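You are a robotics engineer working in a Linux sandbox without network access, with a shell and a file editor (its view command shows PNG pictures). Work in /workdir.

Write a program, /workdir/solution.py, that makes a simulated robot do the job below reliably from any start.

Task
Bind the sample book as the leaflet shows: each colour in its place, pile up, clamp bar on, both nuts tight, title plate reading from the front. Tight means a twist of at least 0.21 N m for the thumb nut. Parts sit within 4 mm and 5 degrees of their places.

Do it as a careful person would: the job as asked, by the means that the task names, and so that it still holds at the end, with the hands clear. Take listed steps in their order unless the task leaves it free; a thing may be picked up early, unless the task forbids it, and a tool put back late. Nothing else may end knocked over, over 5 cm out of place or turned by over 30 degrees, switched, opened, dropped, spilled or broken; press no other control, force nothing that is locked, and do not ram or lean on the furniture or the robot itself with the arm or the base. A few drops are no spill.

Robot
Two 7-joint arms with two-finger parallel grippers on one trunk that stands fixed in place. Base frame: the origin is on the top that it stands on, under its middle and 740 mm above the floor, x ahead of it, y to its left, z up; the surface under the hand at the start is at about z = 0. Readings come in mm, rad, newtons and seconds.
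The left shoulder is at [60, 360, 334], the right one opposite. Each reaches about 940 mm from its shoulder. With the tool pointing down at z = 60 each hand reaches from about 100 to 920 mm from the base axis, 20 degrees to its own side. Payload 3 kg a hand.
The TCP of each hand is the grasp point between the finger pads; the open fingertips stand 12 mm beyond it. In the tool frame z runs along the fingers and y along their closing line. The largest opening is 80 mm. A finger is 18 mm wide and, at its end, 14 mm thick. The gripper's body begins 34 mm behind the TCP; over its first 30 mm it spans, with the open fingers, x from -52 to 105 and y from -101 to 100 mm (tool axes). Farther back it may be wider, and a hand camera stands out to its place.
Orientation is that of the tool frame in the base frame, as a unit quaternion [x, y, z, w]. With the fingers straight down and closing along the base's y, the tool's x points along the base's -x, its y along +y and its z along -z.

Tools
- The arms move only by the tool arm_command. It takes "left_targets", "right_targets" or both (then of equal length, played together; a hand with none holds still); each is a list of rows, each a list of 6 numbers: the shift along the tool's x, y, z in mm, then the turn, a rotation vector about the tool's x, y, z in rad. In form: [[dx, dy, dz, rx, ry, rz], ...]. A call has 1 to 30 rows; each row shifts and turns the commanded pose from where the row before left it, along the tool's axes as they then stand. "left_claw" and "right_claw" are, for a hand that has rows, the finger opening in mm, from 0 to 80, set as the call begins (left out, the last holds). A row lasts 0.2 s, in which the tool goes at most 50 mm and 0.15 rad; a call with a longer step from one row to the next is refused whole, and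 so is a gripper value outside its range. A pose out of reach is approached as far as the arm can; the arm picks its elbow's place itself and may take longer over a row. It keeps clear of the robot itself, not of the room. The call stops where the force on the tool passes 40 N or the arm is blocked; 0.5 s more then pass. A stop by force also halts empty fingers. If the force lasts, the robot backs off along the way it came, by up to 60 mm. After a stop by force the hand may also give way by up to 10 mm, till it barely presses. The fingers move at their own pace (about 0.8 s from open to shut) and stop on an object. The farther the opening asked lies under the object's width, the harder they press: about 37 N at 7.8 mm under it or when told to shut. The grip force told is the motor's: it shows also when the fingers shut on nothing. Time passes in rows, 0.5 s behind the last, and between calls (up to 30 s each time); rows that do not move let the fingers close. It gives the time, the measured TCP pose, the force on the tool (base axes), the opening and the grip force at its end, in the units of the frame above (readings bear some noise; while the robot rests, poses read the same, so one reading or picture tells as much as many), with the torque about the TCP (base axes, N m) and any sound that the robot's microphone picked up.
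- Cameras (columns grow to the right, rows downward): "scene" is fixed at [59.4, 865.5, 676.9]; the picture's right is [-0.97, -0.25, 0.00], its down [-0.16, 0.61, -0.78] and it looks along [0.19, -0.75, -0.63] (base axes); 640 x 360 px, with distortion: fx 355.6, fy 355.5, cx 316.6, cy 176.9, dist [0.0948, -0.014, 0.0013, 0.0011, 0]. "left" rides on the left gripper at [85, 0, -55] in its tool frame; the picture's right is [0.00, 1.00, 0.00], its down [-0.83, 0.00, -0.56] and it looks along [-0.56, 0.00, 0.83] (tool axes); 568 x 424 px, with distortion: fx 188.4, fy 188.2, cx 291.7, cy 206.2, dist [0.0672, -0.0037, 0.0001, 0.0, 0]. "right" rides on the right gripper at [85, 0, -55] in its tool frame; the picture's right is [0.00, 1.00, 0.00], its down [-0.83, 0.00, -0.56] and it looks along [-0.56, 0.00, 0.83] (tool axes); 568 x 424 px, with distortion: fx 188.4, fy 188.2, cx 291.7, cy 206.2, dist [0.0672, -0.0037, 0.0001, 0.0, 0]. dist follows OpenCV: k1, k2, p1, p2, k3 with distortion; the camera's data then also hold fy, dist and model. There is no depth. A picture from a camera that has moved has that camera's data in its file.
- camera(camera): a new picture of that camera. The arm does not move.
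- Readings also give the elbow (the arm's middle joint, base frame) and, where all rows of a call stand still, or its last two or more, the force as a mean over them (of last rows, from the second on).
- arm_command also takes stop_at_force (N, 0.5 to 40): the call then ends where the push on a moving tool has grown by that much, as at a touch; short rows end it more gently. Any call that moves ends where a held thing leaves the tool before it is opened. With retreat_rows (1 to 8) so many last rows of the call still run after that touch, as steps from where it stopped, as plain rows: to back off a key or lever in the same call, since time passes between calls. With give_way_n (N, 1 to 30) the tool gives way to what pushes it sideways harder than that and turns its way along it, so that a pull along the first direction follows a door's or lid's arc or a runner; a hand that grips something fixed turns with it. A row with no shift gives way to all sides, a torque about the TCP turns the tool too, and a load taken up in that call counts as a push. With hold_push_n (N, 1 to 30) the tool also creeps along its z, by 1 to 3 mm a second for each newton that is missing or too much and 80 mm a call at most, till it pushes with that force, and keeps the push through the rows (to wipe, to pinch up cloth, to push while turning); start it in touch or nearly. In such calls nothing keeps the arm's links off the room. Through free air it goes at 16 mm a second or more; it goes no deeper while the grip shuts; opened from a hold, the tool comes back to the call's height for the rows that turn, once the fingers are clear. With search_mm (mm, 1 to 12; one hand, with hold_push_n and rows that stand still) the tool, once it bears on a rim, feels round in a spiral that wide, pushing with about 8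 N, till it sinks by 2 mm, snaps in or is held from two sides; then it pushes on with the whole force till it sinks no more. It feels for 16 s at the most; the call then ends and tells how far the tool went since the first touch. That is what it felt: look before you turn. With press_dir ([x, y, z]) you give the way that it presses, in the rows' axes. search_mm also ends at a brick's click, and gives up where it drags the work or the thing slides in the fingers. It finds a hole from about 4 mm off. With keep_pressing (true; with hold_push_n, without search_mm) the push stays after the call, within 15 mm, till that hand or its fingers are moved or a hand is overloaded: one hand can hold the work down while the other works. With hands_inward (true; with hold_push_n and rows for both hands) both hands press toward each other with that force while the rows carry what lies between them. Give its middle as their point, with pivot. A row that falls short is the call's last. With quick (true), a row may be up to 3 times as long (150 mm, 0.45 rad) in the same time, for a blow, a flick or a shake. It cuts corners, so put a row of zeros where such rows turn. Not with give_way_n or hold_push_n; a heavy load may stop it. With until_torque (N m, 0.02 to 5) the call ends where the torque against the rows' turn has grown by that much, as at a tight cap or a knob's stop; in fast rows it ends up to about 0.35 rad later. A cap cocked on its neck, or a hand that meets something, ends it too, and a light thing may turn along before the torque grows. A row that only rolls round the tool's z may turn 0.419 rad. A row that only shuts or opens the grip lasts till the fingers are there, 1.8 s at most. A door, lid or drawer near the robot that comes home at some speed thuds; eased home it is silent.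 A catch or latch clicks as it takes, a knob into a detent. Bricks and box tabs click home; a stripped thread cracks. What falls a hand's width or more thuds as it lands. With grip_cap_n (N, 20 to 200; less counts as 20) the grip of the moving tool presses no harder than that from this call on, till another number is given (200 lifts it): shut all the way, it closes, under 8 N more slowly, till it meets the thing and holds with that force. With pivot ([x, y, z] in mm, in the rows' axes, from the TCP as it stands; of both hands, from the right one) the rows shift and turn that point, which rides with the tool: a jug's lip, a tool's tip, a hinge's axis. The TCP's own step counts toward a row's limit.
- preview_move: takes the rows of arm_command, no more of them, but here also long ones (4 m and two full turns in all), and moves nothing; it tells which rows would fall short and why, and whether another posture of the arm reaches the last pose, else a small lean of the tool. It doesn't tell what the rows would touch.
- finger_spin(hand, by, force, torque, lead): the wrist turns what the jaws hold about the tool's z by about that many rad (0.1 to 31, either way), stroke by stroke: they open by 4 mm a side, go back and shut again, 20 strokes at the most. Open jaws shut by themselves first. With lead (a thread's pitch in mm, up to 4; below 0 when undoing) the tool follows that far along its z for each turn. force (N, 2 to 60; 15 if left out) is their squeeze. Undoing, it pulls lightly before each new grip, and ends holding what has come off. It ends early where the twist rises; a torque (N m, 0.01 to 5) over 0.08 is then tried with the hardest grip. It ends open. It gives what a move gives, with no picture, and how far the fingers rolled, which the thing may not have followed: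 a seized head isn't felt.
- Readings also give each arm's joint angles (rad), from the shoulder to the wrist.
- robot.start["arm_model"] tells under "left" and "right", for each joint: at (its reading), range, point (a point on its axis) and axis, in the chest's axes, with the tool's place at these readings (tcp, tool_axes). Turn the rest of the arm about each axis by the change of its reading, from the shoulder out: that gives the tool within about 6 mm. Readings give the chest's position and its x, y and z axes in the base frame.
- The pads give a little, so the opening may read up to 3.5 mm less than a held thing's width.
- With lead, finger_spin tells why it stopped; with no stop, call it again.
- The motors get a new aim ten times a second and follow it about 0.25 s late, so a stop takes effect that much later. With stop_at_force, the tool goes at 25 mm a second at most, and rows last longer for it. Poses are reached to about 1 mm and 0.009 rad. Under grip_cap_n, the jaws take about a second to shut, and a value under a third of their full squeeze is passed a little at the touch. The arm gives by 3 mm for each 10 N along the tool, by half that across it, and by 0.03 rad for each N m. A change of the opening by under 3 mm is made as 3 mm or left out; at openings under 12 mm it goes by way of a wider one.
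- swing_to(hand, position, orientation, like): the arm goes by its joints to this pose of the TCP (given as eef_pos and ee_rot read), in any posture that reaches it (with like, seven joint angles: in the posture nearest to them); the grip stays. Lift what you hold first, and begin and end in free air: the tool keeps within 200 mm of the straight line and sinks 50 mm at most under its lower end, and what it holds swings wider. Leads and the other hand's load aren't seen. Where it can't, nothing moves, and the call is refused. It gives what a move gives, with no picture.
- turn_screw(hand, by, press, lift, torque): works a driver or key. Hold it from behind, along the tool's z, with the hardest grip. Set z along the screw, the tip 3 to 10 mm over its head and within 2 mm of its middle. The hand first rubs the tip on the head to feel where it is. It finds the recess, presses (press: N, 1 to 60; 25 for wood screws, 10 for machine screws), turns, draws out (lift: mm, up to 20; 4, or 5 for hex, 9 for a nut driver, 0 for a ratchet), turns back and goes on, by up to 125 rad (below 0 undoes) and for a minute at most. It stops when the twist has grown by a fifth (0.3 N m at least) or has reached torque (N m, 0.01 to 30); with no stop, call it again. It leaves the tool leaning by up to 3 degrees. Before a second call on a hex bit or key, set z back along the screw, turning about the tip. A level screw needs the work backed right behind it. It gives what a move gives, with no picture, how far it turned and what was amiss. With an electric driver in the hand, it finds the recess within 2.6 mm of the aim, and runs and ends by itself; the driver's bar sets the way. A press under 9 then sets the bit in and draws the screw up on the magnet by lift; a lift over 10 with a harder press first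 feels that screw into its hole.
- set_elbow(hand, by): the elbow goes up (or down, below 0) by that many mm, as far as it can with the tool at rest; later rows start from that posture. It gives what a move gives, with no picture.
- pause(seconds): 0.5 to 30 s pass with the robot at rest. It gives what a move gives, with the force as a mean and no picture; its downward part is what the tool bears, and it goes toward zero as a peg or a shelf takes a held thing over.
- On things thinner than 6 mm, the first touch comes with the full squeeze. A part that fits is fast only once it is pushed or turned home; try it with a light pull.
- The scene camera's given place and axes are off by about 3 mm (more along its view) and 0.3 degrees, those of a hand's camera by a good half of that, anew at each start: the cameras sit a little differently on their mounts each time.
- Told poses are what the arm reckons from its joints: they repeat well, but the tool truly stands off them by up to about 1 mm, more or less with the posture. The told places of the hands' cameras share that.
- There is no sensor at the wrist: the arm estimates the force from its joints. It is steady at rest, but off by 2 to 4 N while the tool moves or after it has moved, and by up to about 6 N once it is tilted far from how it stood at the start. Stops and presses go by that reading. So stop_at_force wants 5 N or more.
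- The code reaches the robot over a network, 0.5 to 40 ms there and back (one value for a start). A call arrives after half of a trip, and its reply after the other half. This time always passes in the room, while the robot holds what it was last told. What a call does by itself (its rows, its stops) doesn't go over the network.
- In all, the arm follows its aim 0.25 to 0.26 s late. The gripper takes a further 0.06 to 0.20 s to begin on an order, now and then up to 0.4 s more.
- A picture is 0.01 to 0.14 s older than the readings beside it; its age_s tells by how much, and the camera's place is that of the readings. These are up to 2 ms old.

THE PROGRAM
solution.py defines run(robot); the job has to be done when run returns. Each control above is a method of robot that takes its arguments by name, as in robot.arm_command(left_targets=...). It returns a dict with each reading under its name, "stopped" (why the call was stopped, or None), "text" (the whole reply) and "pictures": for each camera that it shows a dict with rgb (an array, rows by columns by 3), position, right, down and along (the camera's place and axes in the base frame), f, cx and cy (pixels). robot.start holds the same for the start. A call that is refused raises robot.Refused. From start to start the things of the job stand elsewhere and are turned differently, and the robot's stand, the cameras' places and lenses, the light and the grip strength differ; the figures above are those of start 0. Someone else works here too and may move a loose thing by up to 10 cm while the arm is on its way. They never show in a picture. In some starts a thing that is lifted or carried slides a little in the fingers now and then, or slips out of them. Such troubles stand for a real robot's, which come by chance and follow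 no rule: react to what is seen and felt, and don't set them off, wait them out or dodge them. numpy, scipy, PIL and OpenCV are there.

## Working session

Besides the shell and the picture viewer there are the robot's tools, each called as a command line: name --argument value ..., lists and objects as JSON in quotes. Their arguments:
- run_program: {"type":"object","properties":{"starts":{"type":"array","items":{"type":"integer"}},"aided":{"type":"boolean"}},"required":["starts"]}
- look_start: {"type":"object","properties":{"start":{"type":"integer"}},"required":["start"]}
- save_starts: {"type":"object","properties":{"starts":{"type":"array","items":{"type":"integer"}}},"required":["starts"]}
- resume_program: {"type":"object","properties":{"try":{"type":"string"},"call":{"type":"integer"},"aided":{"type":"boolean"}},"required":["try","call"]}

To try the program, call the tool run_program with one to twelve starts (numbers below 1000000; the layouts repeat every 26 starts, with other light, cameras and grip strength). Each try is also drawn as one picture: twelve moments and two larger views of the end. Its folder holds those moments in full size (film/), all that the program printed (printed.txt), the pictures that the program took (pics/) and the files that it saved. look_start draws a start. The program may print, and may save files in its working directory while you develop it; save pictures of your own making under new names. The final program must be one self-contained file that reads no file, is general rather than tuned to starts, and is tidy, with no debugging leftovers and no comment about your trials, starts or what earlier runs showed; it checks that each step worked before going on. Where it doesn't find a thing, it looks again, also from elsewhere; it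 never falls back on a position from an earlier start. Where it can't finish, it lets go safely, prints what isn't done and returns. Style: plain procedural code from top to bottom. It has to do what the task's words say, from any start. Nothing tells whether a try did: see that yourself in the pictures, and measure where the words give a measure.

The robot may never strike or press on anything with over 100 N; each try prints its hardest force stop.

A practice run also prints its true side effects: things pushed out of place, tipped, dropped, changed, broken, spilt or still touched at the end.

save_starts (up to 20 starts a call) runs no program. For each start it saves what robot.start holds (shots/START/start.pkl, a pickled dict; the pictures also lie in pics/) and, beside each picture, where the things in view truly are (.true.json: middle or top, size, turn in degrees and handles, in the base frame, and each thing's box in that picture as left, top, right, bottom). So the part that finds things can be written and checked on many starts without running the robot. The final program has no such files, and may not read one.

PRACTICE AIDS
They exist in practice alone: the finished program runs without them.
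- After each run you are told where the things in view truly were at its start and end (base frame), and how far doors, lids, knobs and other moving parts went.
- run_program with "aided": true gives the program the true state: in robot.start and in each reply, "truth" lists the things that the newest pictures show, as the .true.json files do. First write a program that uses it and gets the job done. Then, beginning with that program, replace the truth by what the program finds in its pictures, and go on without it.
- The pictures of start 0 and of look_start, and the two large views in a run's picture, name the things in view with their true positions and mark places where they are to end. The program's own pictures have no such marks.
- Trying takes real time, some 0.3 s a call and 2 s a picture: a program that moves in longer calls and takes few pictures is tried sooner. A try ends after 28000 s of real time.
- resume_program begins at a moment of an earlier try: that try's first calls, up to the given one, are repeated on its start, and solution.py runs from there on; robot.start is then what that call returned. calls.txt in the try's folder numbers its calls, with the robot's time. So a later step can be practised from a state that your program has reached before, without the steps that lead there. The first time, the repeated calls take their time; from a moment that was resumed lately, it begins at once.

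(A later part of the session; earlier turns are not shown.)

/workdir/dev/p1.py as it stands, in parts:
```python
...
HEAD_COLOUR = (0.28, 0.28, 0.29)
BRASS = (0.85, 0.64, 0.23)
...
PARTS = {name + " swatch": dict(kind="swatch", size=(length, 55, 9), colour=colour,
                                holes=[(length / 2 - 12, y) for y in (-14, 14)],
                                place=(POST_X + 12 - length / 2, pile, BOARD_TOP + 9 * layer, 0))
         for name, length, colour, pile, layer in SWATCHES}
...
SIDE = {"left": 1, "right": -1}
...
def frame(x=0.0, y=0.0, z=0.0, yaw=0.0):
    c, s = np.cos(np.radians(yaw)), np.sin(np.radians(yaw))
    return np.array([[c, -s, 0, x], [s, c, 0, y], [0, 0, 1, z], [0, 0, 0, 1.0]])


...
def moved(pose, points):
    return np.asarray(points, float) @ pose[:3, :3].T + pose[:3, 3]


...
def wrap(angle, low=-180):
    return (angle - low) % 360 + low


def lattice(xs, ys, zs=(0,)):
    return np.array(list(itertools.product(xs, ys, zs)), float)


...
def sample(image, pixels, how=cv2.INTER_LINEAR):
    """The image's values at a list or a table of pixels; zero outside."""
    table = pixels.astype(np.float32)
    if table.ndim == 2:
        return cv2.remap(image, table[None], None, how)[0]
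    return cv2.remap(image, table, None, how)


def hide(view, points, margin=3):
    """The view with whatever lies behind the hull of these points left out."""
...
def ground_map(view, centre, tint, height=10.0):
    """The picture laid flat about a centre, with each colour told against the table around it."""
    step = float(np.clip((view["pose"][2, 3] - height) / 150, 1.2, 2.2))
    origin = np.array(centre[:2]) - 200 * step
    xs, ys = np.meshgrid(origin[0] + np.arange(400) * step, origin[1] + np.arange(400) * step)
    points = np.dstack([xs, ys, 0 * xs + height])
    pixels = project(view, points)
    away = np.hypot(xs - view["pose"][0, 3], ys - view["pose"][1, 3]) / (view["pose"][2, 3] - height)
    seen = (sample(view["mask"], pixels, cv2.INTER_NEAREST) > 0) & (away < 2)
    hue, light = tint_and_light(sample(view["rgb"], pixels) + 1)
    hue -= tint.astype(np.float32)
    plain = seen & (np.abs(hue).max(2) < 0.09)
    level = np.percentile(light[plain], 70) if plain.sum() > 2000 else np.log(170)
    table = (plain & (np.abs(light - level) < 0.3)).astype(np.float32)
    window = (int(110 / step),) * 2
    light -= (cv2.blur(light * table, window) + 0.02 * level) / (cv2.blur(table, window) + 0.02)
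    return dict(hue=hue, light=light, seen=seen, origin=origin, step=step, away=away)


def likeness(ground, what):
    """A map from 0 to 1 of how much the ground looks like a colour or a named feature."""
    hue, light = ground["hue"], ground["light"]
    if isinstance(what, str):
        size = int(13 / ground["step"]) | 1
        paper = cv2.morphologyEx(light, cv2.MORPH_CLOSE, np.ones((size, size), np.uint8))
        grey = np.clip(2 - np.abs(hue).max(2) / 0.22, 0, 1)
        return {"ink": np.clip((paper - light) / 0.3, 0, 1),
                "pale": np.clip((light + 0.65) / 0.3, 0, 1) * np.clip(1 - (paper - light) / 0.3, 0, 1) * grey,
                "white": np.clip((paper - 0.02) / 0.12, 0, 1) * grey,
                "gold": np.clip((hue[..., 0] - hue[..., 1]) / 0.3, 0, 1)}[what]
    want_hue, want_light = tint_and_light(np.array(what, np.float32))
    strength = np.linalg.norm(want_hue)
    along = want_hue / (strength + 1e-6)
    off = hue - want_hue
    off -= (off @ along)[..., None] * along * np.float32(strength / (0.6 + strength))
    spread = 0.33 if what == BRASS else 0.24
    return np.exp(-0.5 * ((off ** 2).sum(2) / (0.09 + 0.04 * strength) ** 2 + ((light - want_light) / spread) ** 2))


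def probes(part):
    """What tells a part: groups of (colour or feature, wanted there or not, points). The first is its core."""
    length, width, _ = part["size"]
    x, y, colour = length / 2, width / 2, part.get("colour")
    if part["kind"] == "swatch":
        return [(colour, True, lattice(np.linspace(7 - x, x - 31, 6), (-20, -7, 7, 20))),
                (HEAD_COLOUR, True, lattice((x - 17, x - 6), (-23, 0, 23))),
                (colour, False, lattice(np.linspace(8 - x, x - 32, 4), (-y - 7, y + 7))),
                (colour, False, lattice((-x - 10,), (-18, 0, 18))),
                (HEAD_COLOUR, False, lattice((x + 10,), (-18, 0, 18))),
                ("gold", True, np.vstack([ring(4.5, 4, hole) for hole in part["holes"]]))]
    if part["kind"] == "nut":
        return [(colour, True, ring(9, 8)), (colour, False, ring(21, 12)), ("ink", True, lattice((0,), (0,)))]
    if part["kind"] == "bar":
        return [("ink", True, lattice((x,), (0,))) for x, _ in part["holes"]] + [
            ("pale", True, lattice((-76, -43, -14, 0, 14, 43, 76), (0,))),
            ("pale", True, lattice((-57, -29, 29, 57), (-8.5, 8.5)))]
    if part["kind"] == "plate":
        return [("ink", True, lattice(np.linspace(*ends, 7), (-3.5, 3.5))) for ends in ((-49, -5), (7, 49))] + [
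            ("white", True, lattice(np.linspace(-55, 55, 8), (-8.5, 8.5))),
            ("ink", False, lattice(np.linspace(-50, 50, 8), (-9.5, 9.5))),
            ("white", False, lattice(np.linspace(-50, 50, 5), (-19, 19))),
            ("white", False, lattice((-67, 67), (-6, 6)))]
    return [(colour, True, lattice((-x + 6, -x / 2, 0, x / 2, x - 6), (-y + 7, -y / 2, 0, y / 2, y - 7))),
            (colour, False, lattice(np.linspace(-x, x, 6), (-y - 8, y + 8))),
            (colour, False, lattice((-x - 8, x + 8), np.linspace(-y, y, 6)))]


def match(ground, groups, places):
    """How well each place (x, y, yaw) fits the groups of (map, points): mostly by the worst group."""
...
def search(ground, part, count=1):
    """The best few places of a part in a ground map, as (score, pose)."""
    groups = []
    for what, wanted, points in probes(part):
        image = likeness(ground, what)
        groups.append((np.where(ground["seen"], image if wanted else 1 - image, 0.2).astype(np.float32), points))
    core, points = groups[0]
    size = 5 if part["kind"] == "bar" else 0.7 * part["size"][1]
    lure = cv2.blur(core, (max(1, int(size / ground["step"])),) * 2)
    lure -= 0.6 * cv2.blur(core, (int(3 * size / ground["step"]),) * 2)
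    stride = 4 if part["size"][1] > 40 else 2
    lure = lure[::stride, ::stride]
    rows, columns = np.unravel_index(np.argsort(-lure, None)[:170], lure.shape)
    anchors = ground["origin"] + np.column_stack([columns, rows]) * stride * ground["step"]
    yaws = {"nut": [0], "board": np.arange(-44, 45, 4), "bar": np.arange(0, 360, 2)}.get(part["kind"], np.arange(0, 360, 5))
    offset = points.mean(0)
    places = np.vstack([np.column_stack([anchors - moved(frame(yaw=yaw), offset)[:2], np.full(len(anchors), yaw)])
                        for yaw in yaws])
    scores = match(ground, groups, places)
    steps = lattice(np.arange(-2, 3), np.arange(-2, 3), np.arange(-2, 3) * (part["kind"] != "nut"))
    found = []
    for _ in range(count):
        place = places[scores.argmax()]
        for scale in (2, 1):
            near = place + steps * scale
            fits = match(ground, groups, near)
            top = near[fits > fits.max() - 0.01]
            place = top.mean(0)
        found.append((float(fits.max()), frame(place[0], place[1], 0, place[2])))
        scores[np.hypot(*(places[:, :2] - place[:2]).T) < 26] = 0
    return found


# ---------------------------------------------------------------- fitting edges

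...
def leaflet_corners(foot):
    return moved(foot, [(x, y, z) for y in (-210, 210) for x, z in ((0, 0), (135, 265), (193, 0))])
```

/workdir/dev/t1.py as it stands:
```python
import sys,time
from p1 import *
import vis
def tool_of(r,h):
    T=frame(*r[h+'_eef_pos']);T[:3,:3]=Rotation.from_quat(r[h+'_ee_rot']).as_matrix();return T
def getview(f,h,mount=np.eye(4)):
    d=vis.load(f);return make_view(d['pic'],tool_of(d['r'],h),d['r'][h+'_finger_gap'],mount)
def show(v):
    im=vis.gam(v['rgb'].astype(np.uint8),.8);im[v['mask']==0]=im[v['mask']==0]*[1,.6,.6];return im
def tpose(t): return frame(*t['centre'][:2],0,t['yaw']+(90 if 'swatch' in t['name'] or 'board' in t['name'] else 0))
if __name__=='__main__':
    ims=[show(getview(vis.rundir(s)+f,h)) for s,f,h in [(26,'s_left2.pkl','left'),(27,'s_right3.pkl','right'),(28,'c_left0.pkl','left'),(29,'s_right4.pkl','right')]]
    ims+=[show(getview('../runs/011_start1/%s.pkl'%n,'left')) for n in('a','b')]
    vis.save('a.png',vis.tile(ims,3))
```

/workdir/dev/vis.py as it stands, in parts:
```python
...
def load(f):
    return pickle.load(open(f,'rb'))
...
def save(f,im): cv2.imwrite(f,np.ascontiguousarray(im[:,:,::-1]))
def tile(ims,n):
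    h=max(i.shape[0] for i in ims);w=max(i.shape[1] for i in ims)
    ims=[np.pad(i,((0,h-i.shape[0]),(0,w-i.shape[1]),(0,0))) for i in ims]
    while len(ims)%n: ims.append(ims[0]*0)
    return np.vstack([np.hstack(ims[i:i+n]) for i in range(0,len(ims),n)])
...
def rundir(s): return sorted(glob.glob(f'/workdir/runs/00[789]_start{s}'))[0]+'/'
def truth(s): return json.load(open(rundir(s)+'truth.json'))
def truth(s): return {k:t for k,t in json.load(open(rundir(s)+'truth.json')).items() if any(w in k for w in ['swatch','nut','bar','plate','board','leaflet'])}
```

View /workdir/dev/a.png

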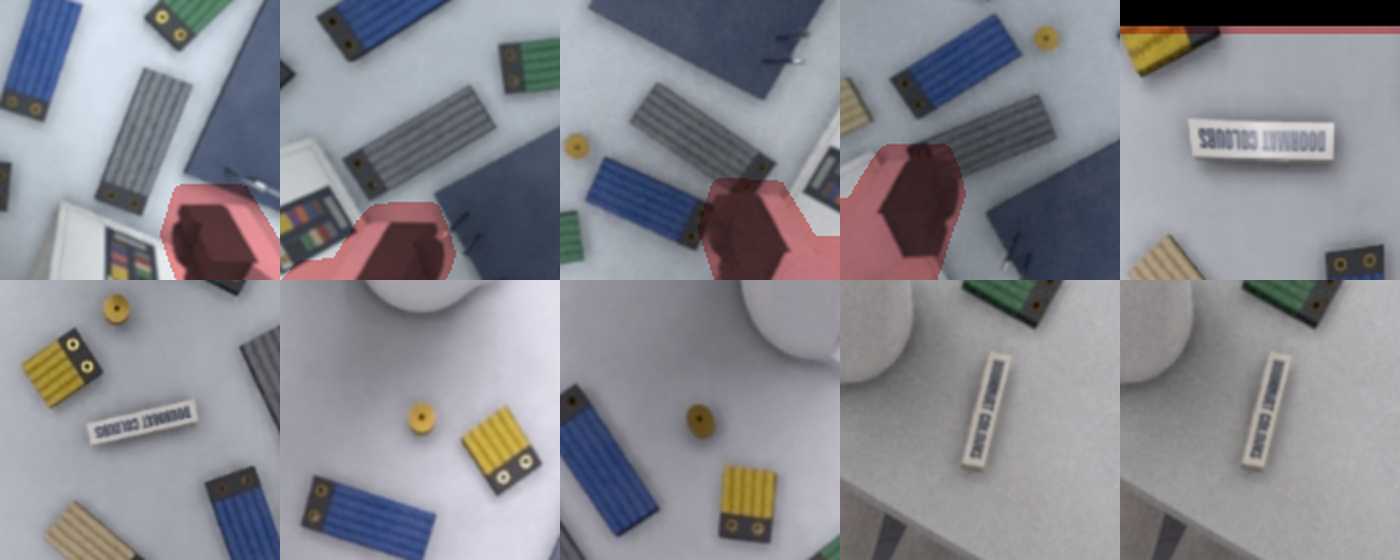

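```bash
cd /workdir/dev && python3 - <<'E'
s=open('p1.py').read()
s=s.replace('''    lure -= 0.6 * cv2.blur(core, (int(3 * size / ground["step"]),) * 2)
    stride = 4 if part["size"][1] > 40 else 2
''','''    lure -= 0.4 * cv2.blur(core, (int(4 * size / ground["step"]),) * 2)
    stride = max(1, round(part["size"][1] / 7 / ground["step"])) if part["kind"] != "bar" else 2
''').replace('np.argsort(-lure, None)[:170]','np.argsort(-lure, None)[:400]')
i=s.index('    found = []\n    for _ in range(count)');j=s.index('# ---------------------------------------------------------------- fitting edges')
s=s[:i]+'''    found = []
    for _ in range(count + 2):
        start = place = places[scores.argmax()]
        for scale in (3, 3, 2, 2, 1):
            near = place + steps * scale
            fits = match(ground, groups, near)
            place = near[fits > fits.max() - 0.005].mean(0)
        found.append((float(fits.max()), frame(place[0], place[1], 0, place[2])))
        scores[(np.hypot(*(places[:, :2] - start[:2]).T) < 26) & (np.abs(wrap(places[:, 2] - start[2])) < 60)] = 0
    return sorted(found, key=lambda entry: -entry[0])[:count]


'''+s[j:]
s=s.replace('''            ("pale", True, lattice((-76, -43, -14, 0, 14, 43, 76), (0,))),''','''            ("pale", True, lattice((-76, -68, 68, 76), (0,))),
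            ("pale", True, lattice((-43, -18, -9, 0, 9, 18, 43), (-3, 3))),''')
open('p1.py','w').write(s)
E
export OMP_NUM_THREADS=1 OPENBLAS_NUM_THREADS=1; python3 t3.py | tail -14
```

```text
multiprocessing.pool.RemoteTraceback: 
"""
Traceback (most recent call last):
  File "/workdir/dev/t3.py", line 17, in run
    for sc,P in search(g,PARTS[k],2 if 'nut' in k else 1):
                ~~~~~~^^^^^^^^^^^^^^^^^^^^^^^^^^^^^^^^^^^
  File "/workdir/dev/p1.py", line 287, in search
    scores = match(ground, groups, places)
  File "/workdir/dev/p1.py", line 265, in match
    fits.append(sample(image, (np.dstack([xs, ys]) - ground["origin"]) / ground["step"]).mean(1))
                ~~~~~~^^^^^^^^^^^^^^^^^^^^^^^^^^^^^^^^^^^^^^^^^^^^^^^^^^^^^^^^^^^^^^^^^^
  File "/workdir/dev/p1.py", line 143, in sample
    return cv2.remap(image, table, None, how)
           ~~~~~~~~~^^^^^^^^^^^^^^^^^^^^^^^^^
cv2.error: OpenCV(4.12.0) /io/opencv/modules/imgproc/src/imgwarp.cpp:1713: error: (-215:Assertion failed) dst.cols < SHRT_MAX && dst.rows < SHRT_MAX && src.cols < SHRT_MAX && src.rows < SHRT_MAX in function 'remap'

"""

The above exception was the direct cause of the following exception:

Traceback (most recent call last):
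  File "/workdir/dev/t3.py", line 44, in <module>
    print(*mp.Pool(2).map(run,range(26,52)),sep='; ');report()
           ~~~~~~~~~~~~~~^^^^^^^^^^^^^^^^^^
cv2.error: OpenCV(4.12.0) /io/opencv/modules/imgproc/src/imgwarp.cpp:1713: error: (-215:Assertion failed) dst.cols < SHRT_MAX && dst.rows < SHRT_MAX && src.cols < SHRT_MAX && src.rows < SHRT_MAX in function 'remap'
```

```bash
cd /workdir/dev && python3 - <<'E'
s=open('p1.py').read()
s=s.replace('''    scores = match(ground, groups, places)
''','''    scores = np.concatenate([match(ground, groups, some) for some in np.array_split(places, 4)])
''').replace('''"bar": np.arange(0, 360, 2)}''','''"bar": np.arange(0, 360, 2.5)}''')
open('p1.py','w').write(s)
E
export OMP_NUM_THREADS=1 OPENBLAS_NUM_THREADS=1; time python3 t3.py | tail -14
```

```text
brown swatch   med 0.89 q0.99 err max 2.5 0.7 | worst 50:0.65/1.00 38:0.86/0.85 | false 37:0.78/0.42 e8 50:0.65/0.48 e8
grey swatch    med 0.89 q0.99 err max 3.1 0.6 | worst 27:0.00/0.00 28:0.63/0.99 | false 26:0.78/0.62 e8 49:0.74/0.45 e14
blue swatch    med 0.92 q0.96 err max 3.0 0.9 | worst 47:0.85/0.79 41:0.77/0.99 | false 30:0.74/0.54 e9 39:0.65/0.54 e15
red swatch     med 0.91 q0.99 err max 2.8 0.9 | worst 50:0.88/0.81 51:0.84/0.89 | false 51:0.61/0.74 e11 46:0.69/0.32 e13
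orange swatch  med 0.88 q0.95 err max 2.0 0.7 | worst 49:0.79/0.86 27:0.86/0.78 | false 32:0.70/0.49 e9 36:0.58/0.49 e8
beige swatch   med 0.91 q0.87 err max 4.5 1.9 | worst 32:0.90/0.57 33:0.85/0.70 | false 34:0.72/0.43 e8 44:0.65/0.46 e14
purple swatch  med 0.89 q1.00 err max 2.3 0.7 | worst 44:0.61/0.87 42:0.89/0.78 | false 43:0.71/0.42 e8 29:0.61/0.51 e9
green swatch   med 0.92 q1.00 err max 2.8 0.7 | worst 43:0.78/0.99 38:0.83/1.00 | false 37:0.66/0.49 e13 32:0.62/0.53 e10
yellow swatch  med 0.89 q1.00 err max 3.7 0.8 | worst 41:0.84/1.00 37:0.84/1.00 | false 26:0.64/0.50 e9 42:0.63/0.45 e7
black swatch   med 0.90 q1.00 err max 4.4 0.8 | worst 50:0.75/1.00 51:0.81/1.00 | false 30:0.72/0.55 e6 42:0.62/0.42 e9
clamp bar      med 1.00 q1.00 err max 2.5 0.7 | worst 51:0.99/0.97 41:0.99/1.00 | false 34:0.89/0.36 e862 29:0.76/0.56 e903
first nut      med 0.95 q0.65 err max 3.6 0.0 | worst 26:0.69/0.65 41:0.84/0.60 | false 46:0.72/0.48 e355 46:0.72/0.48 e355
title plate    med 0.83 q1.00 err max 2.3 0.7 | worst 31:0.61/1.00 36:0.68/1.00 | false 32:0.71/0.81 e9 39:0.67/0.84 e10
[0.2  0.24 0.36 0.42 0.62]
real	2m45.686s
user	5m7.636s
sys	0m3.613s
```

```bash
cd /workdir/dev && cat > t5.py <<'E'
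from t1 import *
import pickle
ims=[]
for s,k,ns in [(27,'grey swatch',[7,9]),(28,'grey swatch',[6,8]),(39,'title plate',[7,1]),(44,'purple swatch',[0,2,4,6,8])]:
    M,tint,B,F=pickle.load(open(f'cache/{s}.pkl','rb'));T=vis.truth(s);D=vis.rundir(s)
    V=[(h,getview(D+f's_{h}{i}.pkl',h,M[h])) for i in range(5) for h in SIDE]
    F=frame(T['leaflet']['centre'][0]-96.5,T['leaflet']['centre'][1]);P=tpose(T[k])
    for n in ns:
        h,v=V[n];v=hide(v,leaflet_corners(F));g=ground_map(v,v['pose'][:2,3],tint[h]);o=[]
        for what,wanted,pts in probes(PARTS[k]):
            im=likeness(g,what);im=np.where(g['seen'],im if wanted else 1-im,.2).astype(np.float32)
            o.append(sample(im,(moved(P,pts)[:,:2]-g['origin'])/g['step']).mean())
        u=(moved(P,probes(PARTS[k])[0][2])[:,:2]-g['origin'])/g['step']
        print(s,k,n,np.round(o,2),np.exp(np.median(sample(g['light'],u))).round(2),np.median(sample(g['hue'],u),0).round(2))
        if len(ims)<3 : ims.append(show(v))
vis.save('a.png',vis.tile(ims,3))
E
python3 t5.py
```

```text
27 grey swatch 7 [0.92 0.89 0.94 0.99 0.2  0.89] 0.52 [0.01 0.03]
27 grey swatch 9 [0.92 0.96 0.91 0.97 0.2  0.81] 0.49 [0.01 0.02]
28 grey swatch 6 [0.92 0.65 0.84 0.98 0.73 0.51] 0.52 [0.01 0.03]
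28 grey swatch 8 [0.78 0.57 0.72 0.94 0.47 0.5 ] 0.44 [0.01 0.02]
39 title plate 7 [0.56 0.48 0.27 0.95 1.   1.  ] 0.65 [-0.01  0.03]
39 title plate 1 [0.62 0.58 0.76 1.   1.   1.  ] 0.63 [-0.01  0.06]
44 purple swatch 0 [0.58 0.18 0.99 1.   1.   0.99] 0.34 [0.51 0.69]
44 purple swatch 2 [0.5  0.24 1.   1.   1.   0.98] 0.32 [0.5 0.7]
44 purple swatch 4 [0.2 0.2 0.2 0.2 0.2 0.2] 0.01 [ 0.02 -0.04]
44 purple swatch 6 [0.11 0.   0.69 0.73 0.62 0.91] 0.22 [0.51 0.7 ]
44 purple swatch 8 [0.02 0.2  0.02 0.   0.2  0.2 ] 1.0 [0. 0.]
```

View /workdir/dev/a.png

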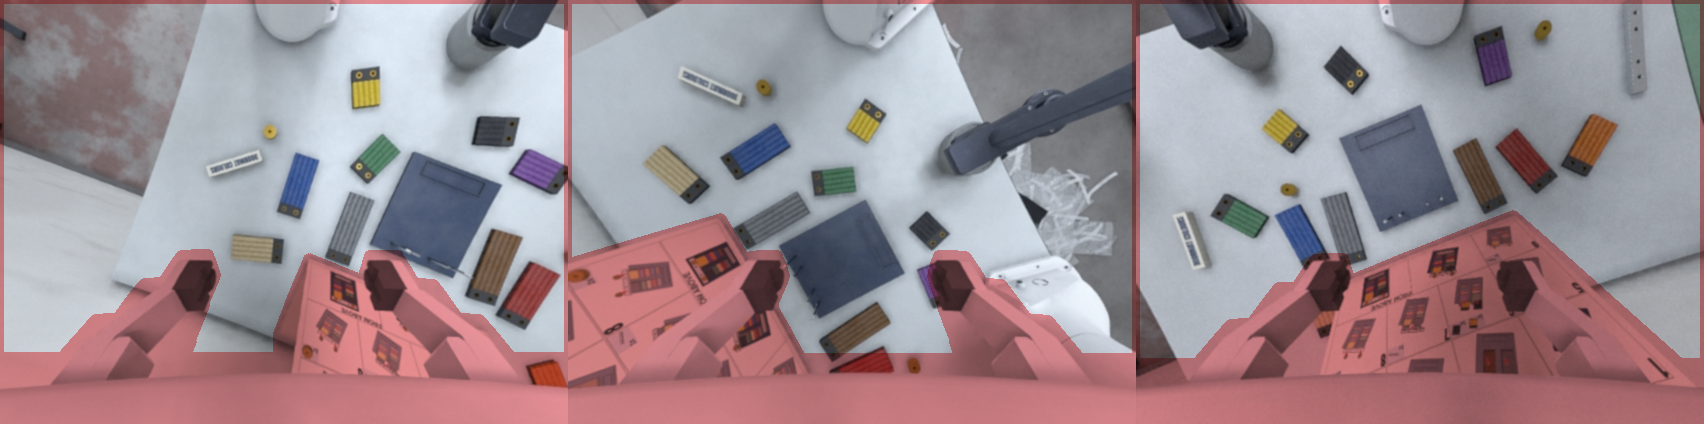

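```bash
cd /workdir/dev && python3 - <<'E'
s=open('p1.py').read()
s=s.replace('''np.where(ground["seen"], image if wanted else 1 - image, 0.2).astype(np.float32)''','''np.where(ground["seen"], image if wanted else 1 - image, 0.2 if wanted else 0.7).astype(np.float32)''')
s=s.replace('''(plain & (np.abs(light - level) < 0.3))''','''(plain & (np.abs(light - level + 0.1) < 0.35))''').replace('int(110 / step)','int(90 / step)')
s=s.replace('''                "white": np.clip((paper - 0.02) / 0.12, 0, 1) * grey,
''','''                "paper": np.clip((paper + 0.3) / 0.25, 0, 1) * grey,
''')
i=s.index('''        return [("ink", True, lattice(np.linspace(*ends''');j=s.index('''    return [(colour, True, lattice((-x + 6''')
s=s[:i]+'''        return [("ink", True, lattice(np.linspace(*ends, 6), (-4, 0, 4))) for ends in ((-50, -28), (-24, -2), (6, 26), (30, 50))] + [
            ("paper", True, lattice(np.linspace(-55, 55, 8), (-8.5, 0, 8.5))),
            ("ink", False, lattice(np.linspace(-50, 50, 8), (-9.5, 9.5))),
            ("ink", False, lattice((-57, 57), (-5, 0, 5)))]
'''+s[j:]
s=s.replace('''"ink": np.clip((paper - light) / 0.3, 0, 1)''','''"ink": np.clip((paper - light) / 0.25, 0, 1)''')
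s=s.replace("spread = 0.33 if what == BRASS else 0.24","spread = 0.33 if what in (BRASS, HEAD_COLOUR) else 0.25")
open('p1.py','w').write(s)
E
export OMP_NUM_THREADS=1 OPENBLAS_NUM_THREADS=1; time python3 t3.py | tail -14
```

```text
brown swatch   med 0.90 q1.00 err max 2.6 0.7 | worst 50:0.80/0.91 38:0.86/0.85 | false 37:0.78/0.42 e8 42:0.72/0.44 e9
grey swatch    med 0.91 q0.98 err max 3.1 0.6 | worst 28:0.65/0.99 34:0.74/0.94 | false 49:0.73/0.46 e14 41:0.71/0.39 e18
blue swatch    med 0.92 q0.97 err max 3.0 0.7 | worst 47:0.85/0.79 41:0.85/0.98 | false 34:0.57/0.66 e11 44:0.59/0.41 e16
red swatch     med 0.90 q1.00 err max 2.8 0.9 | worst 50:0.87/0.82 51:0.84/0.89 | false 47:0.76/0.69 e8 46:0.69/0.32 e13
orange swatch  med 0.90 q0.95 err max 1.9 0.7 | worst 38:0.83/0.86 27:0.88/0.77 | false 32:0.70/0.53 e9 50:0.69/0.43 e12
beige swatch   med 0.91 q0.88 err max 4.5 1.3 | worst 32:0.90/0.60 33:0.87/0.71 | false 43:0.66/0.45 e11 36:0.63/0.39 e10
purple swatch  med 0.91 q1.00 err max 2.3 0.6 | worst 44:0.75/0.88 42:0.92/0.78 | false 44:0.44/1.00 e287 36:0.53/0.64 e26
green swatch   med 0.92 q1.00 err max 2.3 0.6 | worst 43:0.79/1.00 50:0.83/0.99 | false 37:0.67/0.50 e12 27:0.63/0.46 e6
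yellow swatch  med 0.90 q1.00 err max 3.7 0.8 | worst 41:0.83/1.00 37:0.85/1.00 | false 26:0.64/0.47 e10 42:0.63/0.42 e6
black swatch   med 0.89 q1.00 err max 3.3 0.8 | worst 50:0.75/1.00 35:0.85/1.00 | false 46:0.57/0.66 e5 42:0.62/0.45 e9
clamp bar      med 1.00 q1.00 err max 2.4 0.7 | worst 51:0.98/0.97 41:0.99/1.00 | false 29:0.79/0.55 e903 34:0.90/0.36 e861
first nut      med 0.95 q0.65 err max 3.6 0.0 | worst 26:0.70/0.65 29:0.78/0.69 | false 46:0.73/0.48 e355 46:0.73/0.48 e355
title plate    med 0.81 q1.00 err max 2.5 0.7 | worst 31:0.65/1.00 36:0.66/1.00 | false 29:0.66/0.81 e13 44:0.73/0.38 e435
[0.2  0.25 0.37 0.42 0.62]
real	3m56.036s
user	7m6.469s
sys	0m5.863s
```

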